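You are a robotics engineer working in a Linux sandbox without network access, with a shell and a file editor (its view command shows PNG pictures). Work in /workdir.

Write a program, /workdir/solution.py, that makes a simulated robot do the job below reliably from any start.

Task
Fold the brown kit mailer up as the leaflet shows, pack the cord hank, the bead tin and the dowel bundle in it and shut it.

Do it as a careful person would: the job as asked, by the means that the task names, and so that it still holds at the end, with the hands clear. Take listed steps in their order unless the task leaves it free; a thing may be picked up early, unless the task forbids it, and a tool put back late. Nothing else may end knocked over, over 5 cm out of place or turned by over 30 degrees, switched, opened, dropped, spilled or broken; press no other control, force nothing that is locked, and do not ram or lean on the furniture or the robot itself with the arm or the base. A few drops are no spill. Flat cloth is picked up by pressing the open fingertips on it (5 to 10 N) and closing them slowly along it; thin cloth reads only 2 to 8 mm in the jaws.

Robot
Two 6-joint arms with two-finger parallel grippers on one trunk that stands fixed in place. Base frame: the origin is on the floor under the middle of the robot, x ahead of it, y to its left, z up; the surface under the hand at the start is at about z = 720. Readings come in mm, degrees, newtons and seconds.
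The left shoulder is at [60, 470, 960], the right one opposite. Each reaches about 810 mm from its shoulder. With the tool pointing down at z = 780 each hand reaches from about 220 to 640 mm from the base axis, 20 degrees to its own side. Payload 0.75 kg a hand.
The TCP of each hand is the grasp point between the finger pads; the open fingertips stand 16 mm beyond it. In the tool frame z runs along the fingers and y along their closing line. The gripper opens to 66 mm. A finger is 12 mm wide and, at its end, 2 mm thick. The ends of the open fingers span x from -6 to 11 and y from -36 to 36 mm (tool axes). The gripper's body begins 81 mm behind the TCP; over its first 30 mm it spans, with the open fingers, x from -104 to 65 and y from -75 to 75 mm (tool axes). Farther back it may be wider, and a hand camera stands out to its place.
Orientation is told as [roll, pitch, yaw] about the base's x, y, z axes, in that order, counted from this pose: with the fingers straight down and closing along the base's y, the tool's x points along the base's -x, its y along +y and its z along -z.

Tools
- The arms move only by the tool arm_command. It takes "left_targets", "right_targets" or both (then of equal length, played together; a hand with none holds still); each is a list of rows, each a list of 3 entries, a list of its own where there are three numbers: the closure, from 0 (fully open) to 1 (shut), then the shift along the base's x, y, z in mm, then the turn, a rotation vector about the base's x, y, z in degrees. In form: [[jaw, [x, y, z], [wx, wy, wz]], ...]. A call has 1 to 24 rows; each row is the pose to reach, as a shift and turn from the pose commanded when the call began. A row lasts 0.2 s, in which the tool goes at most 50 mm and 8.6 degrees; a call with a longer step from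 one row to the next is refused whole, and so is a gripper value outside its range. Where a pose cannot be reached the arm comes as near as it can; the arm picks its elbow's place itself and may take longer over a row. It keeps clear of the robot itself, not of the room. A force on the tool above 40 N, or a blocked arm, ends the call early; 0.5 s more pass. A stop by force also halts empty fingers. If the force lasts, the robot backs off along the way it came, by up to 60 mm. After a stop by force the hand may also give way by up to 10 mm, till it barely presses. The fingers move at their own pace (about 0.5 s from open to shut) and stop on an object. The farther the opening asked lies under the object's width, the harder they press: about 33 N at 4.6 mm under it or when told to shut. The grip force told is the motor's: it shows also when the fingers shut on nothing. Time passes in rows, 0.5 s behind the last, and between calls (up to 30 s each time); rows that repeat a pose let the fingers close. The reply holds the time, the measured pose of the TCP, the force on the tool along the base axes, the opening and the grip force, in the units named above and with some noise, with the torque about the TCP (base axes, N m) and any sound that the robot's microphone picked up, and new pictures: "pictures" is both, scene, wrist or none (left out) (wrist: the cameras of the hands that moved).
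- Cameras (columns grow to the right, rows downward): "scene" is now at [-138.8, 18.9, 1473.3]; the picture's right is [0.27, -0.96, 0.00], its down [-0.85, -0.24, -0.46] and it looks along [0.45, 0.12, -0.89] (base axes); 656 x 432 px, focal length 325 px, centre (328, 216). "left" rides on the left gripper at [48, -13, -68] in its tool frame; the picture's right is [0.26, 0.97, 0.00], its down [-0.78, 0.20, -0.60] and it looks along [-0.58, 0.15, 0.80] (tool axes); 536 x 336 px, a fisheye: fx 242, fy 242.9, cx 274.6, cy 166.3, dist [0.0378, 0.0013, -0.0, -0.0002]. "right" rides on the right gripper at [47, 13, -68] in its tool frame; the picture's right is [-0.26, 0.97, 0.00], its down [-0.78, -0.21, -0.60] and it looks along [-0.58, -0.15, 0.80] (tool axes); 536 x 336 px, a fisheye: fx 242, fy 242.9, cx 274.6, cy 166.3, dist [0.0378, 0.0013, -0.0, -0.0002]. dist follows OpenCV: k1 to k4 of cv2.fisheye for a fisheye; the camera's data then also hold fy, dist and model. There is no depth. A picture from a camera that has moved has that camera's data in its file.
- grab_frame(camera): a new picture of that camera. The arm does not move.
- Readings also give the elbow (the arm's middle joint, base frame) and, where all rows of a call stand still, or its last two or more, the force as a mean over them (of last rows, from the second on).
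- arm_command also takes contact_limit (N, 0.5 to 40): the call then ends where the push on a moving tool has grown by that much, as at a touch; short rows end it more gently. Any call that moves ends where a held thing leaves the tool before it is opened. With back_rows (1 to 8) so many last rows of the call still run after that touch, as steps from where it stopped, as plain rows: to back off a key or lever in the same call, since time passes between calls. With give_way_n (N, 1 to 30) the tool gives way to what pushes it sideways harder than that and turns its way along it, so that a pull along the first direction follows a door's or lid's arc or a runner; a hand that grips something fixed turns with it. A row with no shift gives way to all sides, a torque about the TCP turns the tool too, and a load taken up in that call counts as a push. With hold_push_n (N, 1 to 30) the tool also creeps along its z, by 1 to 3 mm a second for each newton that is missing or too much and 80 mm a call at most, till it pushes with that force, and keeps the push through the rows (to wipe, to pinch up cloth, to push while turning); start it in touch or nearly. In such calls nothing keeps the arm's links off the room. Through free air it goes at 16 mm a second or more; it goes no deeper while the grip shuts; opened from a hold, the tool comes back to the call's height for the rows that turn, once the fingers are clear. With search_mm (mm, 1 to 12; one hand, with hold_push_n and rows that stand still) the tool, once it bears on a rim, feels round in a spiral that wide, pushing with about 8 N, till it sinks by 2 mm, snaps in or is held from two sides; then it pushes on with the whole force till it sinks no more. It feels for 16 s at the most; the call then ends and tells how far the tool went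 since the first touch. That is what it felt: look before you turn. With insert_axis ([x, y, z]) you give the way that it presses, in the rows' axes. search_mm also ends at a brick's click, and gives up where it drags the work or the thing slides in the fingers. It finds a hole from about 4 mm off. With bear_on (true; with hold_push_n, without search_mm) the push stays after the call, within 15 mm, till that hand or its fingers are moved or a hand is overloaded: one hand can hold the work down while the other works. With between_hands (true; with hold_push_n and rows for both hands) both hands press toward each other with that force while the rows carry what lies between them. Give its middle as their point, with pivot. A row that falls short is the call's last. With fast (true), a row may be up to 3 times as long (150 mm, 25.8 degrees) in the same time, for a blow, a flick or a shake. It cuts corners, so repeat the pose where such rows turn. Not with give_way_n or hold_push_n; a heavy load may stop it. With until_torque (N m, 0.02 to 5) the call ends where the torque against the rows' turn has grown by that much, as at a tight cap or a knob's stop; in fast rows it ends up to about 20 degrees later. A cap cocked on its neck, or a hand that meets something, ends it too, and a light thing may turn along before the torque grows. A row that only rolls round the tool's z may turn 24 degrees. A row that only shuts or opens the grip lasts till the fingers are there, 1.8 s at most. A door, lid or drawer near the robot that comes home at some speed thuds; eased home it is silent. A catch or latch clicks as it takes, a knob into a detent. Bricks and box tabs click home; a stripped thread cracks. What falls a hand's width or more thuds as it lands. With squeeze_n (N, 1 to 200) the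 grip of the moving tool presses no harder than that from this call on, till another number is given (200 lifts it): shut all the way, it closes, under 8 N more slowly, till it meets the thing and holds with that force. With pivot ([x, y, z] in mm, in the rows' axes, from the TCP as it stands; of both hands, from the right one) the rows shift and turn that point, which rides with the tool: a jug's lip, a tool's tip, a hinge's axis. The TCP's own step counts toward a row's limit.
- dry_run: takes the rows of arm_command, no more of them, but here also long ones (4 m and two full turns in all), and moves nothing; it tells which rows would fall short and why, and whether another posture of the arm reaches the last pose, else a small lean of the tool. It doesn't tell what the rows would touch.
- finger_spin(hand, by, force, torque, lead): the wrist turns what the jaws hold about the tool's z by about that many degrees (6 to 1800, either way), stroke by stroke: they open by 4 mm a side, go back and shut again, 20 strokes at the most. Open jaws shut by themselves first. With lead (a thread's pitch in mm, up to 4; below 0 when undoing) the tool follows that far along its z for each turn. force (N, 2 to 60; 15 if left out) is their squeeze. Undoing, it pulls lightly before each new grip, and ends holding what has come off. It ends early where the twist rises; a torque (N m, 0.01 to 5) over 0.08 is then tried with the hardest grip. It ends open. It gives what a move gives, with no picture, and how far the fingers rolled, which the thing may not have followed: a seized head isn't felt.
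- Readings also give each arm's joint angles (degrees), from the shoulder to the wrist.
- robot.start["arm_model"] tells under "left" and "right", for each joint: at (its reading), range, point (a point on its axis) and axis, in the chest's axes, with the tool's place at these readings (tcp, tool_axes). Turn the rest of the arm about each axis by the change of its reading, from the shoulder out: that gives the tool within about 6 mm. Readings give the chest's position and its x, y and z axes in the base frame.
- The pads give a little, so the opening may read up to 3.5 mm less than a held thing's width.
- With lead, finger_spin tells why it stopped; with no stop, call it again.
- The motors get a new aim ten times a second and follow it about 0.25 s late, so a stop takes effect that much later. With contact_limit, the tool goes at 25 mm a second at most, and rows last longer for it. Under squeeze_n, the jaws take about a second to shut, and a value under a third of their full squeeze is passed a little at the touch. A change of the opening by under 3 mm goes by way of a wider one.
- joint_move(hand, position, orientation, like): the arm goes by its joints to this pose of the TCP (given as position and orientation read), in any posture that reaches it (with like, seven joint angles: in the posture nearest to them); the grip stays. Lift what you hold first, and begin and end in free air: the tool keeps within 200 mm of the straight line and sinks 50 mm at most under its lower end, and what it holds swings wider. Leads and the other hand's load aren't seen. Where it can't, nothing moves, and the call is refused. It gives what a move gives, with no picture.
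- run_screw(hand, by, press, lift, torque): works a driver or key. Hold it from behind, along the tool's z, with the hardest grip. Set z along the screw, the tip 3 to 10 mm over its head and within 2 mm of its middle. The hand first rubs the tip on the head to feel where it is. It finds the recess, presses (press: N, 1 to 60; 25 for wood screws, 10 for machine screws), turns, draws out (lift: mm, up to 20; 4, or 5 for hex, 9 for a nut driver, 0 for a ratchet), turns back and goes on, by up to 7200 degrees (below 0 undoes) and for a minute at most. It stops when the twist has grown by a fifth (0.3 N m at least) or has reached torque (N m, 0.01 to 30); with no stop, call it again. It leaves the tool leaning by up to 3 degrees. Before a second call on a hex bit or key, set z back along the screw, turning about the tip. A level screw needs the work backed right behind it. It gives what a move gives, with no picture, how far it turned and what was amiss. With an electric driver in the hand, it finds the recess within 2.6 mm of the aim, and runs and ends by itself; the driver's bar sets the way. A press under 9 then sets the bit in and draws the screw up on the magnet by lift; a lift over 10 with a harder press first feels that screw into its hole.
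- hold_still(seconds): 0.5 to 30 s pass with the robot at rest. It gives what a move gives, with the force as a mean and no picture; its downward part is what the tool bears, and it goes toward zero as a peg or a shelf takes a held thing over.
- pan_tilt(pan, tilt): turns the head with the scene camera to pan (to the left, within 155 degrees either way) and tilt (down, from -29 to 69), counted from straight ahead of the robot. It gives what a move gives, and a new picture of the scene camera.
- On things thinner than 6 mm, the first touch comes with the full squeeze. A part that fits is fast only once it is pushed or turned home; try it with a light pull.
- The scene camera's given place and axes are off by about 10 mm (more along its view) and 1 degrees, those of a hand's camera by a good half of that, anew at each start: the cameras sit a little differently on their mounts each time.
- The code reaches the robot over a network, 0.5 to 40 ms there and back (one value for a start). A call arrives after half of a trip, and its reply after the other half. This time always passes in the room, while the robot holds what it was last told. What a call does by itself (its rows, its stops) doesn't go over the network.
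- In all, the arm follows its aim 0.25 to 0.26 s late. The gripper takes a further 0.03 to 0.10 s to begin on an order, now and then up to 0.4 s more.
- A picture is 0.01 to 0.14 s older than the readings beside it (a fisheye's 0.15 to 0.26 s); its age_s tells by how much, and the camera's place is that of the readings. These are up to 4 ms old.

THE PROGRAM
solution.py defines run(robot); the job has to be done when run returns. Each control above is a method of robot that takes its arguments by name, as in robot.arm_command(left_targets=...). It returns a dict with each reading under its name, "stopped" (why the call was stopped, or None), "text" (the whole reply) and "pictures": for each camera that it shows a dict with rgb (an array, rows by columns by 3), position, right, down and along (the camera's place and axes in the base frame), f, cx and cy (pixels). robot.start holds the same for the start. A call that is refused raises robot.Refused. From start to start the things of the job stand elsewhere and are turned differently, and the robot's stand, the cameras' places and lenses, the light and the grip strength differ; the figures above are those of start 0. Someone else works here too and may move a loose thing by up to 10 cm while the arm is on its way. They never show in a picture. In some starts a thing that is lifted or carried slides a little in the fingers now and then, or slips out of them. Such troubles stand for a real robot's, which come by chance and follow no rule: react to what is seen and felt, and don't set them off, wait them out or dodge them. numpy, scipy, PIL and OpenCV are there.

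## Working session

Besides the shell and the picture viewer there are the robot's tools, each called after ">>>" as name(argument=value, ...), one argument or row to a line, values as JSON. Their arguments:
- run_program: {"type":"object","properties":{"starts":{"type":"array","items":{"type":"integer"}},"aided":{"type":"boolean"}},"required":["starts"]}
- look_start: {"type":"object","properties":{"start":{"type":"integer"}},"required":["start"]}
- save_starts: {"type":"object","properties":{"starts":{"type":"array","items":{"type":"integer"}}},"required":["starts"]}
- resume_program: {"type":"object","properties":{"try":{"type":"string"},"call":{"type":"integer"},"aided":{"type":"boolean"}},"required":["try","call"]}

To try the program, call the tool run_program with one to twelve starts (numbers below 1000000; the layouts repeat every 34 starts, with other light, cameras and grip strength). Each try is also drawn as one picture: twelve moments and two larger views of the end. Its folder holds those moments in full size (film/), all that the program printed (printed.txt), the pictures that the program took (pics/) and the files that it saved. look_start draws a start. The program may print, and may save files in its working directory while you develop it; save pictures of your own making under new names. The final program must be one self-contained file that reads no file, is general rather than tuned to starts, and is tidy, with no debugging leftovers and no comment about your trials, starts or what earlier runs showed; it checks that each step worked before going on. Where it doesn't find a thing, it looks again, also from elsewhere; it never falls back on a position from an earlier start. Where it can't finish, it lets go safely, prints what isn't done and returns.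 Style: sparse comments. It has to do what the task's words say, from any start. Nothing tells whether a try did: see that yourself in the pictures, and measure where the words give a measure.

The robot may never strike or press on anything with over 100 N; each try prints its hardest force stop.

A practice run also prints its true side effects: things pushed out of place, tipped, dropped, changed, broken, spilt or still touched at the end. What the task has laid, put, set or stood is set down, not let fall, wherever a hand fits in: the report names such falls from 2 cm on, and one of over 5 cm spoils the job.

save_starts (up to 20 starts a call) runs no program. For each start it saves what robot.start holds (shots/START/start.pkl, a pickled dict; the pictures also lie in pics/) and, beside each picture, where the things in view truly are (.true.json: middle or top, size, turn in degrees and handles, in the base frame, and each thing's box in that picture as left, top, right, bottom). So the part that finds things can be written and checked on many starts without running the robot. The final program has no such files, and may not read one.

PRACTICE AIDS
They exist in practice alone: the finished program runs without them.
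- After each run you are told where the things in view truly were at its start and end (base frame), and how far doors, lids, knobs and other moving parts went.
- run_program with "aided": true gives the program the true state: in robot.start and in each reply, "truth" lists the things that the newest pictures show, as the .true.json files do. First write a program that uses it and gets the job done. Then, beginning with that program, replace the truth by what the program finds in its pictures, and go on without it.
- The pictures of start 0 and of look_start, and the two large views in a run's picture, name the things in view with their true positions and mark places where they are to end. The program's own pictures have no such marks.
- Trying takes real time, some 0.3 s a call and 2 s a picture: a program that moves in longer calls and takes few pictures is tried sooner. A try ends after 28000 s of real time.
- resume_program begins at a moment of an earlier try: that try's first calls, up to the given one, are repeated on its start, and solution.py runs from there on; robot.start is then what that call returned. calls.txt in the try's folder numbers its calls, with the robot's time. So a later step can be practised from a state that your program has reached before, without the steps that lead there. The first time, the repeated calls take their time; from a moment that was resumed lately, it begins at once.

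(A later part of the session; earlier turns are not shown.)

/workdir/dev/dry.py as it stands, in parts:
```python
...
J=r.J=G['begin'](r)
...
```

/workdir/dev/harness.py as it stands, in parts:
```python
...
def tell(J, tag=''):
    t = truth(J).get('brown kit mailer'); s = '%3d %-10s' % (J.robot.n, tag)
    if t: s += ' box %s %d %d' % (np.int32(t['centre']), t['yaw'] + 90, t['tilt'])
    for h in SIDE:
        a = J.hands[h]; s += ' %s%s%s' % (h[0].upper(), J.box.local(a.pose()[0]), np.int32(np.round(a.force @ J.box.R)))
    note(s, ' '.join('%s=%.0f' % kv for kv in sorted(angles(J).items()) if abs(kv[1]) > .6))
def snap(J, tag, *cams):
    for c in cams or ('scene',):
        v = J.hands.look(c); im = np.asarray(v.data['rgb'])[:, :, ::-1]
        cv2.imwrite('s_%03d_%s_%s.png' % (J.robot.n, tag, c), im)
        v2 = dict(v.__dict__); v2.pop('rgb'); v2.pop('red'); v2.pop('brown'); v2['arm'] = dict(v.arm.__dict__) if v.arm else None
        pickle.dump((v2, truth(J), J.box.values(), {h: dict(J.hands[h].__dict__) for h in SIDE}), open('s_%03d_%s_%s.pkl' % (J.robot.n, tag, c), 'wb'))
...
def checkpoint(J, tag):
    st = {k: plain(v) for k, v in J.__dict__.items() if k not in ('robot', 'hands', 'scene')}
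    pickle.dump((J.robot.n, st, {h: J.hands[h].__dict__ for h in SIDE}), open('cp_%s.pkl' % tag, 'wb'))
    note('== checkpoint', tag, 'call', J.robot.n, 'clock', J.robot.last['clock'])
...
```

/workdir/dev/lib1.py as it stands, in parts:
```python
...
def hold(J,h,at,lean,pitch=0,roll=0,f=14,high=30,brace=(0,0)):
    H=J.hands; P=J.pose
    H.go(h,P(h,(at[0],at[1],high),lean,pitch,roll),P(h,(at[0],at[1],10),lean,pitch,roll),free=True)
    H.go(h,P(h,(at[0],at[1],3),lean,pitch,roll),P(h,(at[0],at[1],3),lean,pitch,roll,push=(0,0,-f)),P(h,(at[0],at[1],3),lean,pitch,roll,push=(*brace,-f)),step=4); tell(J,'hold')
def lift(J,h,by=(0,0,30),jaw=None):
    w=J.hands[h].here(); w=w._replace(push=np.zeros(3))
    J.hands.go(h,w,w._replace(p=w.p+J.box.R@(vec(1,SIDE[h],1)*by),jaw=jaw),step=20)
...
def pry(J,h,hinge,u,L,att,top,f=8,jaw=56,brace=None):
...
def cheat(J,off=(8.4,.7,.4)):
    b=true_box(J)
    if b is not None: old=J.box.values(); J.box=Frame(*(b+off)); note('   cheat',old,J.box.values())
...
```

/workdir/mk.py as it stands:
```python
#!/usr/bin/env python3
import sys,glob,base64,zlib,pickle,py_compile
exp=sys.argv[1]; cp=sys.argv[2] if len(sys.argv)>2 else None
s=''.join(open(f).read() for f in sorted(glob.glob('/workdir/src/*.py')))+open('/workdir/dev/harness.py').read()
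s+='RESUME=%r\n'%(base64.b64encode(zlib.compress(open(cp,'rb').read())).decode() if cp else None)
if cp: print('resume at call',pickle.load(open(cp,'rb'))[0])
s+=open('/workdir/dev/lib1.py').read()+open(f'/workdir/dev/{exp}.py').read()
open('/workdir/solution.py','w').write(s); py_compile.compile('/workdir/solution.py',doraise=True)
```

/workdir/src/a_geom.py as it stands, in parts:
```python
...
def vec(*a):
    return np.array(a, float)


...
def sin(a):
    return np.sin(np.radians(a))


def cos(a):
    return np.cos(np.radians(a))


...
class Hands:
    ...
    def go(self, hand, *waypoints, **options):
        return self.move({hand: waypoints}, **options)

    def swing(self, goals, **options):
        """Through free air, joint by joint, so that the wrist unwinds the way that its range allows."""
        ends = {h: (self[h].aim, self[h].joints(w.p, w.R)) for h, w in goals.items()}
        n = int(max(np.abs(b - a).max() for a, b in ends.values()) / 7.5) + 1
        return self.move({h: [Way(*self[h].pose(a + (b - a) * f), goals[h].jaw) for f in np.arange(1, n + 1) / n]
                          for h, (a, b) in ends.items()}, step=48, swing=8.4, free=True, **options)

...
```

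```bash
cd /workdir; cut -c1-260 $(ls -d runs/* | tail -1)/out.txt
```

```text
   cheat [400.4  11.7  -0.6] [404.4  16.7   0.4]
 92 hold       box [396  16 722] 0 0 L[  0.  164.3   2.1][-5  4 21] R[  60.1 -204.2   65.5][ 7  1 -7] lBE=-1 lFE=-13 rBE=-1 rFE=-7 rI=1 rT=1 rW=21
 94 ear90      box [394  16 722] -1 0 L[ -0.1 164.2   2. ][-3  3 19] R[ 17.6 -90.   26.4][-6 -6  5] B=91 F=88 lBE=-1 lFE=-13 lI=1 rBE=96 rFE=-7 rI=1 rT=1 rW=21
 96 ear145     box [394  16 722] -1 0 L[  0.  164.2   2. ][-4  3 19] R[ 34.  -64.1  26. ][-4 -5  5] B=75 F=88 Lid=1 lBE=-1 lFE=-13 lI=1 rBE=150 rFE=-7 rT=1 rW=21
 97 out        box [394  16 722] -1 0 L[  0.  164.1   2. ][-4  3 19] R[  15.  -169.8   44.2][ 7  3 -8] lBE=-1 lFE=-13 lI=1 rBE=85 rFE=-7 rI=1 rT=1 rW=21
 99 ear90      box [394  16 722] 0 0 L[  0.  164.1   2. ][-3  3 19] R[-20.4 -93.3  25.3][-5 -5  5] B=74 F=89 lBE=-1 lFE=-13 lI=1 rBE=85 rFE=89 rI=1 rT=1 rW=21
101 ear145     box [394  16 722] -1 0 L[  0.1 164.1   2. ][-3  3 19] R[-35.  -62.1  25. ][-1 -1  3] B=74 F=79 lBE=-1 lFE=-13 lI=1 rBE=85 rFE=146 rI=1 rT=1 rW=21
102 out        box [394  16 722] -1 0 L[  0.1 164.1   2. ][-3  3 19] R[ -14.7 -171.6   43.1][ 7  4 -8] lBE=-1 lFE=-13 lI=1 rBE=85 rFE=83 rI=1 rT=1 rW=21
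   cheat [404.4  16.7   0.4] [402.4  16.7  -0.6]
106 hold       box [394  16 722] -1 0 L[ 61.8 201.4  69.8][ 1 -1  4] R[  -0.6 -164.3    3. ][-4 -5 23] lBE=-1 lFE=-13 lI=1 rBE=85 rFE=83 rW=21
108 ear90      box [394  16 722] 0 0 L[17.6 91.1 23.5][-3  4  4] R[  -0.7 -164.3    3. ][-3 -2 19] B=87 F=79 lBE=93 lFE=-13 lI=1 rBE=85 rFE=83 rI=1
110 ear145     box [394  16 722] 0 0 L[33.3 63.3 25.1][-4  5  5] R[  -0.6 -164.3    3. ][-3 -3 19] B=75 F=79 lBE=149 lFE=-13 rBE=85 rFE=83 rI=1 rT=-1
111 out        box [394  16 722] 0 0 L[ 15.  168.4  43.4][ 6 -2 -8] R[  -0.6 -164.3    3. ][-4 -4 20] lBE=84 lFE=-13 lI=1 rBE=85 rFE=83 rI=1 rT=-1 rW=21
113 ear90      box [399  10 722] 0 0 L[-21.8  84.   28. ][-5  5  4] R[   4.6 -170.     2.8][-3 -6 21] B=75 F=78 lBE=84 lFE=94 lI=1 rBE=85 rFE=82 rI=1 rT=-1
115 ear145     box [399  10 721] 0 0 L[-36.8  53.   28.1][ 3 -1  0] R[   4.6 -169.9    2.8][-4 -6 21] B=75 F=76 lBE=84 lFE=154 lI=1 rBE=85 rFE=82 rI=1 rT=-1 rW=21
116 out        box [399  10 722] 0 0 L[-15.  165.1  45.1][ 6 -3 -8] R[   4.7 -169.9    2.8][-2 -6 21] lBE=84 lFE=88 lI=1 rBE=85 rFE=82 rI=1 rT=-1 rW=21
117 done       box [398  11 722] 0 0 L[-15.5 165.3  45.6][  5  -4 -10] R[   1.  -191.4   50.9][ 7  4 -7] lBE=84 lFE=88 lI=1 rBE=85 rFE=82 rW=21
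== checkpoint ears call 117 clock 226.9
```

```bash
cd /workdir; cat > dev/x12.py <<'E'
def nudge(J,h):
    H=J.hands; P=J.pose
    for s,pitch in ((1,-5),(-1,5)):
        def N(x,y=78,f=0): return P(h,(s*x,y,38),50,pitch,-180,push=(-s*f,0,0))
        H.go(h,N(40,160),N(88,130),N(85),free=True)
        H.go(h,N(53,f=2),step=8); tell(J,'nudged'); H.go(h,N(75),N(75,130),step=25)
def main(J):
    H=J.hands; P=J.pose; h='right'; o='left'
    cheat(J)
    H.swing({h:P(h,(20,190,70),50,0,-180,0),o:P(o,(0,190,70),35,0,-180,0)})
    hold(J,o,(0,165),35,0,-180,f=15)
    nudge(J,h)
    H.swing({h:P(h,(0,215,70),6,0,0,56)})
    a=pry(J,h,(0,155),(0,1),58,(6,0,0),72,f=8)
    lift(J,h,(0,14,8)); lift(J,o,(0,25,110)); tell(J,'pried')
    H.swing({o:P(o,(-5,70,130),15,10,180),h:P(h,(0,235,70),45,0,0,0)})
    hold(J,o,(-5,30),15,10,180,f=15,high=90)
    H.go(h,P(h,(0,215,8),45,0,0),free=True); tell(J,'beside')
    checkpoint(J,'side0')
E
./mk.py x12 runs/038_start14/cp_ears.pkl; python3 dev/dry.py
```

```text
resume at call 117
dry run ok, 53 s
```

>>> resume_program(
  try="038_start14",
  call=117,
  aided=true,
)

```text
start 14: the program ran to its end; ended at 279 s after 25 calls; force stops 0; side effects: kit box is still touched; picture: runs/039_start14/film.png
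truly, at the start (base frame, mm): brown kit mailer middle [343.0, 16.0, 721.0], turned -91.0 degrees; cord hank middle [587.0, 211.0, 730.0], turned -115.0 degrees; brown kit mailer inside top [347.0, 16.0, 723.0], turned -91.0 degrees; bead tin middle [462.0, 215.0, 730.0], turned 17.0 degrees; dowel bundle middle [479.0, -205.0, 728.0], turned -31.0 degrees; brown kit mailer right back ear middle [423.0, -99.0, 721.0], turned to 0.0 degrees (shut 90.0, open 0.0); brown kit mailer right outer wall middle [341.0, -107.0, 721.0], turned to -0.0 degrees (shut 90.0, open 0.0); brown kit mailer right wall top middle [340.0, -139.0, 721.0], turned to 0.0 degrees (shut 90.0, open 0.0); brown kit mailer right inner wall middle [339.0, -171.0, 721.0], turned to 0.0 degrees (shut 90.0, open 0.0); brown kit mailer right lid wing middle [506.0, -91.0, 721.0], turned to 0.0 degrees (shut 90.0, open 0.0); brown kit mailer back wall middle [427.0, 14.0, 721.0], turned to -0.0 degrees (shut 90.0, open 0.0); brown kit mailer right front ear middle [259.0, -96.0, 721.0], turned to -0.0 degrees (shut 90.0, open 0.0); brown kit mailer left wall top middle [347.0, 171.0, 721.0], turned to 0.0 degrees (shut 90.0, open 0.0); brown kit mailer left inner wall middle [347.0, 202.0, 721.0], turned to 0.0 degrees (shut 90.0, open 0.0); brown kit mailer left outer wall middle [346.0, 138.0, 721.0], turned to -0.0 degrees (shut 90.0, open 0.0); brown kit mailer lid middle [508.0, 12.0, 721.0], turned to -0.0 degrees (shut 90.0, open 0.0)
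truly, at the end (base frame, mm): brown kit mailer middle [408.0, 10.0, 721.0], turned -88.0 degrees; cord hank middle [587.0, 211.0, 730.0], turned -115.0 degrees; brown kit mailer inside top [412.0, 10.0, 723.0], turned -88.0 degrees; bead tin middle [477.0, 213.0, 730.0], turned 23.0 degrees; dowel bundle middle [514.0, -209.0, 728.0], turned -42.0 degrees; brown kit mailer right inner wall middle [416.0, -176.0, 722.0], turned to -0.7 degrees (shut 90.0, open 0.0); brown kit mailer front wall middle [353.0, 8.0, 750.0], turned to 88.4 degrees (shut 90.0, open 0.0); brown kit mailer left front ear middle [373.0, 100.0, 750.0], turned to 87.5 degrees (shut 90.0, open 0.0); brown kit mailer right wall top middle [414.0, -144.0, 722.0], turned to -0.6 degrees (shut 90.0, open 0.0); brown kit mailer left back ear middle [439.0, 104.0, 752.0], turned to 84.2 degrees (shut 90.0, open 0.0); brown kit mailer back wall middle [466.0, 13.0, 750.0], turned to 81.2 degrees (shut 90.0, open 0.0); brown kit mailer left outer wall middle [403.0, 133.0, 722.0], turned to 0.1 degrees (shut 90.0, open 0.0); brown kit mailer right outer wall middle [413.0, -112.0, 722.0], turned to 0.6 degrees (shut 90.0, open 0.0); brown kit mailer left wall top middle [401.0, 165.0, 722.0], turned to -0.8 degrees (shut 90.0, open 0.0); brown kit mailer right front ear middle [380.0, -84.0, 750.0], turned to 82.5 degrees (shut 90.0, open 0.0); brown kit mailer lid middle [478.0, 13.0, 831.0], turned to 1.0 degrees (shut 90.0, open 0.0)
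truly, parts that move: brown kit mailer right back ear turns from 90 (shut) to 0 (open) degrees: 0 at the start, -1.1 to 149.8 on the way, 84.8 at the end; brown kit mailer right outer wall turns from 90 (shut) to 0 (open) degrees: -0 at the start, -0.8 to 0.7 on the way, 0.6 at the end; brown kit mailer right wall top turns from 90 (shut) to 0 (open) degrees: 0 at the start, -0.8 to 8.4 on the way, -0.6 at the end; brown kit mailer right inner wall turns from 90 (shut) to 0 (open) degrees: 0 at the start, -0.7 to 8.7 on the way, -0.7 at the end; brown kit mailer right lid wing turns from 90 (shut) to 0 (open) degrees: 0 at the start, 0 to 21.3 on the way, 20.8 at the end; brown kit mailer back wall turns from 90 (shut) to 0 (open) degrees: -0 at the start, -0 to 92.5 on the way, 81.2 at the end; brown kit mailer right front ear turns from 90 (shut) to 0 (open) degrees: -0 at the start, -7 to 145.7 on the way, 82.5 at the end; brown kit mailer left wall top turns from 90 (shut) to 0 (open) degrees: 0 at the start, -0.9 to 1.3 on the way, -0.8 at the end
```

```bash
cd /workdir; cut -c1-260 $(ls -d runs/* | tail -1)/out.txt
```

```text
   cheat [402.4  16.7  -0.6] [406.4  11.7   0.4]
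120 hold       box [398  11 722] 0 0 L[  0.1 164.2   2.1][-7  5 22] R[  22.7 -191.2   69. ][-5 -2  4] lBE=84 lFE=88 lI=1 rBE=85 rFE=82 rW=21
122 nudged     box [392  10 722] -3 0 L[ -0.2 163.3   2.2][-5  3 20] R[ 53.3 -79.3  32.3][11  3 -8] B=92 lBE=84 lFE=88 lI=1 lT=-1 rBE=85 rFE=82 rW=21
125 nudged     box [408  10 722] 2 0 L[  1.4 163.6   2.2][-3  2 17] R[-48.3 -82.3  36.5][-8 -5  5] F=93 lBE=84 lFE=88 lI=1 lT=-1 rBE=85 rFE=82
   edge 63.2 -0.5 from 70.3 -0.9
132 arc18      box [407  10 722] 2 0 L[  1.6 163.8   2.1][-3  3 20] R[  -0.5 -188.1   20.7][ 5 -6 -4] lBE=84 lFE=88 lI=1 lT=-1 rBE=85 rFE=82 rI=9 rT=8 rW=21
      angle 17 r 0.4 t 2.5
133 arc34      box [408  10 722] 2 0 L[  1.6 163.8   2.1][-3  3 19] R[ -15.9 -158.5   37.8][ 0  1 -6] lBE=84 lFE=88 lI=1 lT=-1 rBE=85 rFE=82 rI=-1 rO=1 rW=21
      angle 48 r -16.3 t 2.2
135 pried      box [408  10 722] 2 0 L[  1.  191.3 113.2][ 7 -5 -6] R[   0.6 -194.6   43.7][ 8  5 -6] lBE=84 lI=1 lT=-1 rBE=85 rFE=82 rI=-1 rW=21
141 hold       box [408  10 721] 2 0 L[-7.2 29.1  3.9][-3  4 24] R[   1.1 -236.2   70.3][ 5  2 -5] B=81 F=88 Lid=1 lBE=84 lFE=88 lT=-1 rBE=85 rFE=82 rI=-1
142 beside     box [408  10 721] 2 0 L[-7.2 29.1  3.8][-2  4 25] R[   0.2 -214.3    8.5][-5 -2  4] B=81 F=88 Lid=1 lBE=84 lFE=88 lT=-1 rFE=82 rI=-1
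== checkpoint side0 call 142 clock 279.1
```

```bash
cd /workdir; cat > dev/x13.py <<'E'
def main(J):
    H=J.hands; P=J.pose; h='right'; o='left'
    lift(J,h,(0,20,50)); cheat(J)
    H.swing({h:P(h,(0,215,70),6,0,0,56)})
    a=pry(J,h,(0,155),(0,1),58,(6,0,0),72,f=8)
    if not a: return
    lift(J,h,(0,14,8)); tell(J,'pried')
    H.go(h,P(h,(0,235,50),30,0,0,0),P(h,(0,215,8),45,0,0),free=True); tell(J,'beside')
    checkpoint(J,'side1')
    def A(b):
        r=np.interp(b,[5,50],[74,54]); return P(h,(0,93+r*cos(b)+2*sin(b),1.4+r*sin(b)),45,0,0,push=2*vec(0,-sin(b),cos(b)))
    H.go(h,P(h,(0,170,6),45,0,0),step=10); tell(J,'under')
    for part in ((10,25,40),(55,70),(82,92)):
        H.go(h,*[A(b) for b in part],step=12); tell(J,'b%d'%part[-1])
    snap(J,'up','scene')
    checkpoint(J,'side2')
E
./mk.py x13 runs/039_start14/cp_side0.pkl; python3 dev/dry.py
```

```text
resume at call 142
dry run ok, 20 s
```

>>> resume_program(
  try="039_start14",
  call=142,
  aided=true,
)

```text
start 14: the program ran to its end; ended at 302 s after 17 calls; force stops 0; side effects: kit box is still touched; kit box right side is still touched; kit box right roll is still touched; picture: runs/040_start14/film.png
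truly, at the start (base frame, mm): brown kit mailer middle [343.0, 16.0, 721.0], turned -91.0 degrees; cord hank middle [587.0, 211.0, 730.0], turned -115.0 degrees; brown kit mailer inside top [347.0, 16.0, 723.0], turned -91.0 degrees; bead tin middle [462.0, 215.0, 730.0], turned 17.0 degrees; dowel bundle middle [479.0, -205.0, 728.0], turned -31.0 degrees; brown kit mailer right back ear middle [423.0, -99.0, 721.0], turned to 0.0 degrees (shut 90.0, open 0.0); brown kit mailer right outer wall middle [341.0, -107.0, 721.0], turned to -0.0 degrees (shut 90.0, open 0.0); brown kit mailer right wall top middle [340.0, -139.0, 721.0], turned to 0.0 degrees (shut 90.0, open 0.0); brown kit mailer right inner wall middle [339.0, -171.0, 721.0], turned to 0.0 degrees (shut 90.0, open 0.0); brown kit mailer right lid wing middle [506.0, -91.0, 721.0], turned to 0.0 degrees (shut 90.0, open 0.0); brown kit mailer back wall middle [427.0, 14.0, 721.0], turned to -0.0 degrees (shut 90.0, open 0.0); brown kit mailer right front ear middle [259.0, -96.0, 721.0], turned to -0.0 degrees (shut 90.0, open 0.0); brown kit mailer left wall top middle [347.0, 171.0, 721.0], turned to 0.0 degrees (shut 90.0, open 0.0); brown kit mailer left inner wall middle [347.0, 202.0, 721.0], turned to 0.0 degrees (shut 90.0, open 0.0); brown kit mailer left outer wall middle [346.0, 138.0, 721.0], turned to -0.0 degrees (shut 90.0, open 0.0); brown kit mailer lid middle [508.0, 12.0, 721.0], turned to -0.0 degrees (shut 90.0, open 0.0)
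truly, at the end (base frame, mm): brown kit mailer middle [410.0, 11.0, 721.0], turned -86.0 degrees; cord hank middle [587.0, 211.0, 730.0], turned -115.0 degrees; brown kit mailer inside top [414.0, 12.0, 723.0], turned -86.0 degrees; bead tin middle [477.0, 213.0, 730.0], turned 23.0 degrees; dowel bundle middle [515.0, -209.0, 728.0], turned -42.0 degrees; brown kit mailer right wall top middle [416.0, -80.0, 783.0], turned to 1.7 degrees (shut 90.0, open 0.0); brown kit mailer right inner wall middle [415.0, -64.0, 810.0], turned to 32.0 degrees (shut 90.0, open 0.0); brown kit mailer right outer wall middle [416.0, -81.0, 751.0], turned to 91.1 degrees (shut 90.0, open 0.0); brown kit mailer right back ear middle [451.0, -74.0, 753.0], turned to 95.3 degrees (shut 90.0, open 0.0); brown kit mailer front wall middle [354.0, 8.0, 750.0], turned to 84.9 degrees (shut 90.0, open 0.0); brown kit mailer right front ear middle [382.0, -76.0, 751.0], turned to 101.3 degrees (shut 90.0, open 0.0); brown kit mailer left front ear middle [372.0, 100.0, 751.0], turned to 87.4 degrees (shut 90.0, open 0.0); brown kit mailer right lid wing middle [480.0, -86.0, 832.0], turned to 20.8 degrees (shut 90.0, open 0.0); brown kit mailer left back ear middle [439.0, 106.0, 753.0], turned to 84.2 degrees (shut 90.0, open 0.0); brown kit mailer back wall middle [469.0, 15.0, 750.0], turned to 80.6 degrees (shut 90.0, open 0.0); brown kit mailer left outer wall middle [402.0, 134.0, 722.0], turned to 0.1 degrees (shut 90.0, open 0.0)
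truly, parts that move: brown kit mailer right back ear turns from 90 (shut) to 0 (open) degrees: 0 at the start, 0 to 95.3 on the way, 95.3 at the end; brown kit mailer right outer wall turns from 90 (shut) to 0 (open) degrees: -0 at the start, -0.1 to 91.1 on the way, 91.1 at the end; brown kit mailer right wall top turns from 90 (shut) to 0 (open) degrees: 0 at the start, -0.6 to 14.9 on the way, 1.7 at the end; brown kit mailer right inner wall turns from 90 (shut) to 0 (open) degrees: 0 at the start, -0.7 to 68.5 on the way, 32 at the end; brown kit mailer right lid wing turns from 90 (shut) to 0 (open) degrees: 0 at the start, 0 to 21.3 on the way, 20.8 at the end; brown kit mailer back wall turns from 90 (shut) to 0 (open) degrees: -0 at the start, -0 to 92.5 on the way, 80.6 at the end; brown kit mailer right front ear turns from 90 (shut) to 0 (open) degrees: -0 at the start, -0 to 101.3 on the way, 101.3 at the end; brown kit mailer left wall top turns from 90 (shut) to 0 (open) degrees: 0 at the start, -0.9 to 0 on the way, -0.8 at the end
```

```bash
cd /workdir; cut -c1-260 $(ls -d runs/* | tail -1)/out.txt
```

```text
   cheat [406.4  11.7   0.4] [416.4  10.7   2.4]
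   edge 59.4 -0.8 from 69.0 -1.1
148 arc18      box [408  10 721] 2 0 L[-15.5  30.6   4. ][-4  5 26] R[   1.6 -184.3   19.7][ 2 -8 -6] B=81 F=88 lBE=84 lFE=88 lT=-1 rBE=85 rFE=82 rI=8 rT=9
      angle 17 r 0.3 t 2.5
149 arc35      box [408  10 721] 2 0 L[-15.5  30.6   4.1][-3  5 25] R[   1.5 -178.7   33.4][ 2 -9 -4] B=81 F=88 lBE=84 lFE=88 rBE=85 rFE=82 rI=17 rT=15 rW=21
      angle 31 r 0.9 t 2.2
150 arc49      box [408  10 721] 2 0 L[-15.5  30.6   4. ][-3  3 24] R[   1.6 -170.    44.6][ 0 -8  1] B=81 F=88 lBE=84 lFE=88 rBE=85 rFE=82 rI=33 rT=13 rW=21
      angle 45 r 1.0 t 2.1
151 arc62      box [408  10 721] 2 0 L[-15.5  30.5   4.1][-4  4 24] R[   1.7 -155.3   54.8][ -5 -10   6] B=81 F=88 lBE=84 lFE=88 rBE=85 rFE=82 rI=57 rT=8 rW=21
      angle 62 r 0.3 t 2.0
152 arc75      box [408  10 721] 2 0 L[-15.4  30.5   4.1][-2  4 24] R[   1.5 -146.9   57.9][-5 -9  8] B=81 F=88 lBE=84 lFE=88 rBE=85 rFE=82 rI=68 rT=6 rW=21
      angle 71 r -0.2 t 1.7
153 pried      box [408  10 721] 2 0 L[-15.4  30.6   4.1][-3  5 24] R[   1.9 -159.2   65. ][10  7 -4] B=81 F=88 lBE=84 lFE=88 rBE=85 rFE=82 rI=32 rW=21
154 beside     box [408  10 721] 2 0 L[-15.3  30.5   4.1][-3  5 23] R[   3.6 -217.1    7.7][-6 -2  4] B=81 F=88 Lid=1 lBE=84 lFE=88 lT=-1 rFE=82 rI=32
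== checkpoint side1 call 154 clock 295.8
155 under      box [409  10 721] 3 0 L[-15.1  30.5   4.1][-3  4 24] R[   1.6 -171.7    5.7][-5 -4  4] B=81 F=88 lBE=84 lFE=88 lT=-1 rBE=85 rFE=82 rI=49 rO=5 rT=6
156 b40        box [409  11 721] 3 0 L[-14.7  30.7   4.1][-2  5 24] R[   4.5 -146.9   39. ][-4 -9 -1] B=81 F=88 lBE=84 lFE=88 rBE=85 rFE=82 rI=33 rO=38 rT=3 rW=21
157 b70        box [410  11 721] 4 0 L[-14.1  31.    4. ][-3  5 24] R[   6.2 -111.6   62.7][-2 -4  2] B=81 F=86 lBE=84 lFE=87 rBE=86 rFE=87 rI=32 rO=76 rW=21
158 b92        box [410  11 721] 4 0 L[-14.   31.1   3.9][-3  5 23] R[  4.4 -94.3  59. ][-3 -7  7] B=81 F=85 lBE=84 lFE=87 rBE=95 rFE=101 rI=32 rO=91 rT=2 rW=21
== checkpoint side2 call 159 clock 301.6
```

```bash
cd /workdir; ls; ls runs | tail -5; wc -l src/*.py dev/*.py; cat mk.py
```

```text
__pycache__
build.sh
dev
mk.py
pics
runs
shots
solution.py
src
start0
tmp
036_start14
037_start14
038_start14
039_start14
040_start14
  242 src/a_geom.py
   81 src/b_view.py
  168 src/c_blank.py
   41 src/c_panels.py
   60 src/d_job.py
   57 dev/base.py
   28 dev/dry.py
   24 dev/e1.py
   31 dev/e2.py
   40 dev/flatfit.py
   47 dev/hands.py
   60 dev/harness.py
    7 dev/lg.py
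   61 dev/lib1.py
  101 dev/model.py
   10 dev/ps.py
   19 dev/x1.py
   20 dev/x10.py
   15 dev/x11.py
   19 dev/x12.py
   16 dev/x13.py
   21 dev/x2.py
   14 dev/x3.py
   20 dev/x4.py
   25 dev/x5.py
   16 dev/x6.py
   29 dev/x7.py
   25 dev/x8.py
   29 dev/x9.py
 1326 total
#!/usr/bin/env python3
import sys,glob,base64,zlib,pickle,py_compile
exp=sys.argv[1]; cp=sys.argv[2] if len(sys.argv)>2 else None
s=''.join(open(f).read() for f in sorted(glob.glob('/workdir/src/*.py')))+open('/workdir/dev/harness.py').read()
s+='RESUME=%r\n'%(base64.b64encode(zlib.compress(open(cp,'rb').read())).decode() if cp else None)
if cp: print('resume at call',pickle.load(open(cp,'rb'))[0])
s+=open('/workdir/dev/lib1.py').read()+open(f'/workdir/dev/{exp}.py').read()
open('/workdir/solution.py','w').write(s); py_compile.compile('/workdir/solution.py',doraise=True)
```

```bash
cd /workdir; cat src/a_geom.py src/d_job.py src/c_panels.py
```

```text
"""Folds a roll-end mailer, packs three things in it and shuts it. Lengths in mm, angles in degrees."""
from collections import namedtuple

import cv2
import numpy as np
from scipy.optimize import least_squares
from scipy.spatial.transform import Rotation

SIDE = {'left': 1, 'right': -1}
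OTHER = {'left': 'right', 'right': 'left'}
DOWN = np.diag([-1., 1., -1.])
UP = np.array([0., 0., 1.])
TABLE = 720.
CARD = 2.8


class Trouble(Exception):
    pass


# ---------------------------------------------------------------- geometry

def vec(*a):
    return np.array(a, float)


def unit(v):
    v = np.asarray(v, float)
    return v / np.linalg.norm(v, axis=-1, keepdims=True)


def turn(w):
    return cv2.Rodrigues(np.radians(np.asarray(w, float)))[0]


def turn_of(R):
    return Rotation.from_matrix(R).as_rotvec(degrees=True)


def rx(a):
    return turn([a, 0, 0])


def ry(a):
    return turn([0, a, 0])


def rz(a):
    return turn([0, 0, a])


def sin(a):
    return np.sin(np.radians(a))


def cos(a):
    return np.cos(np.radians(a))


def atan2(y, x):
    return np.degrees(np.arctan2(y, x))


def wrap(a, period=360):
    return (a + period / 2) % period - period / 2


# ---------------------------------------------------------------- arms

JOINT_LOW = vec(-175, -104, 2, -175, 8, -175)
JOINT_HIGH = vec(175, 70, 178, 175, 126, 175)
DEAD_BAND = vec(.16, .66, .37, .26, .19, .26)
SAG = vec(0, .85, .3, 0, 0, 0)
STIFFNESS = vec(1., 4.6, 4., .9, 3., .2)  # N m per degree
TIP = vec(3.5, 0, 15.6)

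# A waypoint: the point between the fingertips, the tool's axes, the opening and a force to exert there.
Way = namedtuple('Way', 'p R jaw push', defaults=(None, np.zeros(3)))


def shoulder(hand):
    return vec(60, 470 * SIDE[hand], 960)


def forward(hand, q):
    s = SIDE[hand]
    R = rz(-s * q[0]) @ ry(q[1])
    p = shoulder(hand) + R @ vec(60, 0, 300)
    R = R @ ry(q[2])
    p = p + 300 * R[:, 2]
    R = R @ rz(-s * q[3]) @ ry(q[4]) @ rz(-s * q[5])
    return p + 200 * R[:, 2], R


def inverse(hand, p, R):
    s = SIDE[hand]
    w = p - 200 * R[:, 2] - shoulder(hand)
    upper, flat, d = np.hypot(60, 300), np.hypot(w[0], w[1]), np.linalg.norm(w)
    heading, rise = atan2(w[1], w[0]), atan2(flat, w[2])
    q1 = rise - np.degrees(np.arccos(min(1, (upper ** 2 + d * d - 9e4) / (2 * upper * d)))) - 11.31
    fore = rise + np.degrees(np.arccos(min(1, (9e4 + d * d - upper ** 2) / (600 * d))))
    M = (rz(heading) @ ry(fore)).T @ R
    return vec(-s * heading, q1, fore - q1, -s * atan2(M[1, 2], M[0, 2]),
               np.degrees(np.arccos(np.clip(M[2, 2], -1, 1))), -s * atan2(M[2, 1], -M[2, 0]))


def read_pose(reply, hand):
    R = Rotation.from_euler('xyz', reply[hand + '_orientation'], degrees=True).as_matrix() @ DOWN
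    return np.array(reply[hand + '_position'], float), R


def camera_pose(picture):
    axes = np.array([picture['right'], picture['down'], picture['along']], float).T
    return np.array(picture['position'], float), Rotation.from_matrix(axes).as_matrix()


def subdivide(last, waypoints, step, swing):
    """Rows of waypoints, one for each hand, no longer than step and swing."""
    rows = []
    for points in waypoints:
        points = [b._replace(jaw=a.jaw) if b.jaw is None else b for a, b in zip(last, points)]
        legs = [(a, b, turn_of(b.R @ a.R.T)) for a, b in zip(last, points)]
        n = int(np.ceil(max(max(np.linalg.norm(b.p - a.p) / step, np.linalg.norm(w) / swing, 1) for a, b, w in legs) - 1e-3))
        rows += [[Way(a.p + (b.p - a.p) * f, turn(w * f) @ a.R, a.jaw + (b.jaw - a.jaw) * f, a.push + (b.push - a.push) * f)
                  for a, b, w in legs] for f in np.arange(1, n + 1) / n]
        last = points
    return rows


class Arm:
    """One arm in true coordinates: undoes the joints' offsets, sag and friction."""

    def __init__(self, name, reply):
        self.name, self.side = name, SIDE[name]
        self.offset, self.mount, self.bias, self.lead = np.zeros(6), np.zeros(6), np.zeros(6), np.zeros(6)
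        self.take(reply)
        self.sent = forward(name, self.q - SAG)
        self.aim = self.q.copy()
        self.jaw, self.push = self.gap, np.zeros(3)
        (p, R), (camera_p, camera_R) = read_pose(reply, name), camera_pose(reply['pictures'][name])
        self.seat = R.T @ (camera_p - p), R.T @ camera_R

    def take(self, reply):
        self.q = inverse(self.name, *read_pose(reply, self.name))
        self.gap = float(reply[self.name + '_finger_gap'])
        self.force = np.array(reply.get(self.name + '_mean force', reply[self.name + '_contact_force']), float)

    def pose(self, q=None):
        """The point between the fingertips and the tool's axes."""
        p, R = forward(self.name, (self.q if q is None else q) + self.offset)
        return p + R @ TIP, R

    def joints(self, tip, R):
        return inverse(self.name, tip - R @ TIP, R) - self.offset

    def margin(self, tip, R):
        q = self.joints(tip, R)
        return min((q - JOINT_LOW).min(), (JOINT_HIGH - q).min())

    def jacobian(self, q):
        tip = self.pose(q)[0]
        return np.array([self.pose(q + step)[0] - tip for step in np.eye(6) * .01]) * 100

    def command(self, q, push):
        self.lead = np.clip(self.lead + (q - self.aim) / .12, -1, 1)
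        self.aim, self.push = q, push
        strain = np.degrees(self.jacobian(q) @ push / 1000) / STIFFNESS if push.any() else 0
        return forward(self.name, q - SAG + self.bias + DEAD_BAND * self.lead + strain)

    def here(self):
        return Way(*self.pose(self.aim), self.jaw, self.push)


class Hands:
    def __init__(self, robot):
        self.robot, self.reply = robot, robot.start
        self.arms = {h: Arm(h, robot.start) for h in SIDE}

    def __getitem__(self, hand):
        return self.arms[hand]

    def take(self, reply):
        self.reply = reply
        for arm in self.arms.values():
            arm.take(reply)
        return reply

    def move(self, paths, step=38., swing=7., rest=0, free=False, pictures='none', **options):
        """paths: hand -> waypoints (tip, axes, opening), as many for each hand. free: nothing is touched."""
        arms = [self[h] for h in paths]
        dense = subdivide([a.here() for a in arms], zip(*paths.values()), step, swing)
        dense += [dense[-1]] * rest
        for i, arm in enumerate(arms):
            if min(arm.margin(*points[i][:2]) for points in dense) < 0:
                raise Trouble("a place is out of the %s hand's reach" % arm.name)
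            if free:
                arm.aim = arm.q.copy()
        rows = [[Way(*a.command(a.joints(w.p, w.R), w.push), w.jaw) for a, w in zip(arms, points)] for points in dense]
        done = self.send(arms, subdivide([Way(*a.sent, a.jaw) for a in arms], rows, 49.5, 8.5), pictures, options)
        if done and free:
            for arm in arms:
                arm.bias += .7 * np.clip(arm.aim - arm.q, -1, 1) * (np.abs(arm.lead) > .9)
        return done

    def send(self, arms, rows, pictures, options):
        size = int(np.ceil(len(rows) / np.ceil(len(rows) / 24)))
        for first in range(0, len(rows), size):
            part = list(zip(*rows[first:first + size]))
            targets = {a.name + '_targets': [[float(np.clip(1 - jaw / 66, 0, 1)), (p - a.sent[0]).tolist(),
                                              turn_of(R @ a.sent[1].T).tolist()] for p, R, jaw, _ in mine]
                       for a, mine in zip(arms, part)}
            reply = self.take(self.robot.arm_command(
                **targets, pictures=pictures if first + size >= len(rows) else 'none', **options))
            for arm, mine in zip(arms, part):
                arm.sent, arm.jaw = mine[-1][:2], mine[-1][2]
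            if reply['stopped'] or 'out of reach' in reply['text']:
                for arm in self.arms.values():
                    if arm in arms or arm.force[2] < -.5 * arm.push[2]:
                        arm.sent, arm.aim = read_pose(reply, arm.name), arm.q.copy()
                        arm.bias, arm.lead, arm.push = np.zeros(6), np.zeros(6), np.zeros(3)
                return False
        return True

    def go(self, hand, *waypoints, **options):
        return self.move({hand: waypoints}, **options)

    def swing(self, goals, **options):
        """Through free air, joint by joint, so that the wrist unwinds the way that its range allows."""
        ends = {h: (self[h].aim, self[h].joints(w.p, w.R)) for h, w in goals.items()}
        n = int(max(np.abs(b - a).max() for a, b in ends.values()) / 7.5) + 1
        return self.move({h: [Way(*self[h].pose(a + (b - a) * f), goals[h].jaw) for f in np.arange(1, n + 1) / n]
                          for h, (a, b) in ends.items()}, step=48, swing=8.4, free=True, **options)

    def settle(self, hands, within=.8, tries=3):
        for _ in range(tries):
            off = [h for h in hands if np.linalg.norm(self[h].pose()[0] - self[h].pose(self[h].aim)[0]) > within]
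            if not off:
                break
            self.move({h: [self[h].here()] for h in off}, free=True)

    def look(self, camera):
        return View(self.robot.grab_frame(camera=camera)['pictures'][camera], self.arms.get(camera))


# ---------------------------------------------------------------- the job

def attitude(side, lean=0., pitch=0., roll=0.):
    """Tool axes in the box frame. lean: fingers toward the box's middle; pitch: fingers toward the lid."""
    return rx(-side * lean) @ ry(-pitch) @ rz(-side * roll) @ DOWN


class Job:
    def __init__(self, robot):
        self.robot, self.hands = robot, Hands(robot)
        self.box = None

    def pose(self, hand, at, lean=0., pitch=0., roll=0., jaw=0., push=(0, 0, 0), finger=None):
        """A waypoint from box coordinates whose y counts toward that hand's side.
        finger: a direction; the fingertip that lies that way goes to the place, not the point between them."""
        flip = vec(1, SIDE[hand], 1)
        at, R = flip * at, attitude(SIDE[hand], lean, pitch, roll)
        if finger is not None:
            at = at - R[:, 1] * np.sign(R[:, 1] @ (flip * finger)) * jaw / 2
        return Way(self.box(at), self.box.R @ R, jaw, self.box.R @ (flip * push))

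    def rest(self, hands=SIDE, jaw=None):
        self.hands.move({h: [Way(vec(330, 330 * SIDE[h], 950), DOWN, jaw)] for h in hands}, free=True)

    def find_blank(self):
        self.rest(jaw=66)
        for pan, tilt in ((0, 58), (15, 64), (-15, 52)):
            reply = self.hands.take(self.robot.pan_tilt(pan=pan, tilt=tilt))
            self.scene = View(reply['pictures']['scene'])
            score, self.box, _ = search_blank(self.scene, (330, 0), 280, np.arange(-60, 61, 3))
            if score > .4:
                return
        raise Trouble('the flat mailer is not to be seen')

    def calibrate(self):
        stations = [((0, 130, 150), 30, -10, 0), ((-10, 125, 90), 50, 0, 0), ((40, 130, 120), 15, 0, 90),
                    ((100, 120, 130), 20, 10, 120), ((10, 170, 70), 25, 20, 70), ((-20, 110, 110), 10, -15, 30)]
        views, matches = {h: [] for h in SIDE}, []
        for at, lean, pitch, roll in stations:
            paths = {}
            for h in SIDE:
                for out in range(0, 200, 15):
                    tip, R = self.pose(h, at, lean, pitch, roll)[:2]
                    tip = tip + out * unit(vec(-.3, SIDE[h], 0))
                    tip[0] += max(0, 215 - (tip - 150 * R[:, 2])[0])
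                    if self.hands[h].margin(tip, R) > 6:
                        paths[h] = [Way(tip, R, 66)]
                        break
            self.hands.move(paths, rest=1, free=True, pictures='wrist')
            for h in paths:
                view = View(self.hands.reply['pictures'][h], self.hands[h])
                views[h].append(view)
                found = match_blank(view, self.box)
                if found:
                    matches.append((view, found))
        fingers = [match_fingers(views[h]) for h in SIDE]
        self.box, misses = solve_calibration(self.hands, self.box, matches, fingers)
        note('calibrated', self.box.values(), misses, [(self.hands[h].offset, self.hands[h].mount) for h in SIDE])


# ---------------------------------------------------------------- the hinged panels

def mirrored(half):
    return half + [(x, -y) for x, y in half[::-1]]


def panel_table():
    """name -> parent, a point of the crease, its axis and the outline, all as on the flat blank."""
    table = {
        'base': (None, (0, 0), (1, 0), mirrored([(-54, 93), (54, 93)])),
        'front': ('base', (-54, 0), (0, 1), mirrored([(-54, 90), (-111, 90)])),
        'back': ('base', (54, 0), (0, -1), mirrored([(54, 90), (112, 90)])),
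        'lid': ('back', (112, 0), (0, -1), mirrored([(112, 82), (216.7, 82)])),
        'tuck': ('lid', (216.7, 0), (0, -1), mirrored([(216.7, 79), (250, 79), (259, 76), (266, 69), (269, 58)]))}
    for hand, s in SIDE.items():
        for name, parent, y, outline in (
                ('front ear', 'front', 90, [(-57, 90), (-61, 139), (-93, 139), (-108, 114), (-109, 90)]),
                ('back ear', 'back', 90, [(57, 90), (61, 139), (93, 139), (108, 114), (109, 90)]),
                ('outer', 'base', 93.2, [(-55, 93.2), (-55, 151.2), (55, 151.2), (55, 93.2)]),
                ('top', hand + ' outer', 151.2, [(-51, 151.2), (-51, 158.1), (51, 158.1), (51, 151.2)]),
                ('inner', hand + ' top', 158.1, [(-51, 158.1), (-48, 213), (48, 213), (51, 158.1)]),
                ('wing', 'lid', 82, [(114, 82), (116, 94), (122, 105), (135, 116), (159, 132), (192, 132), (211, 82)])):
            table[hand + ' ' + name] = (parent, (0, s * y), (s, 0), [(x, s * y) for x, y in outline])
    return {name: (parent, vec(*at, CARD / 2), vec(*axis, 0), np.c_[outline, np.full(len(outline), CARD / 2)])
            for name, (parent, at, axis, outline) in table.items()}


PANELS = panel_table()


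def folded(angles):
    """name -> shift and turn that take a panel from the flat blank to its place."""
    places = {None: (np.zeros(3), np.eye(3))}
    for name, (parent, at, axis, _) in PANELS.items():
        p, R = places[parent]
        bend = turn(axis * angles.get(name, 0.))
        places[name] = p + R @ (at - bend @ at), R @ bend
    del places[None]
    return places
```

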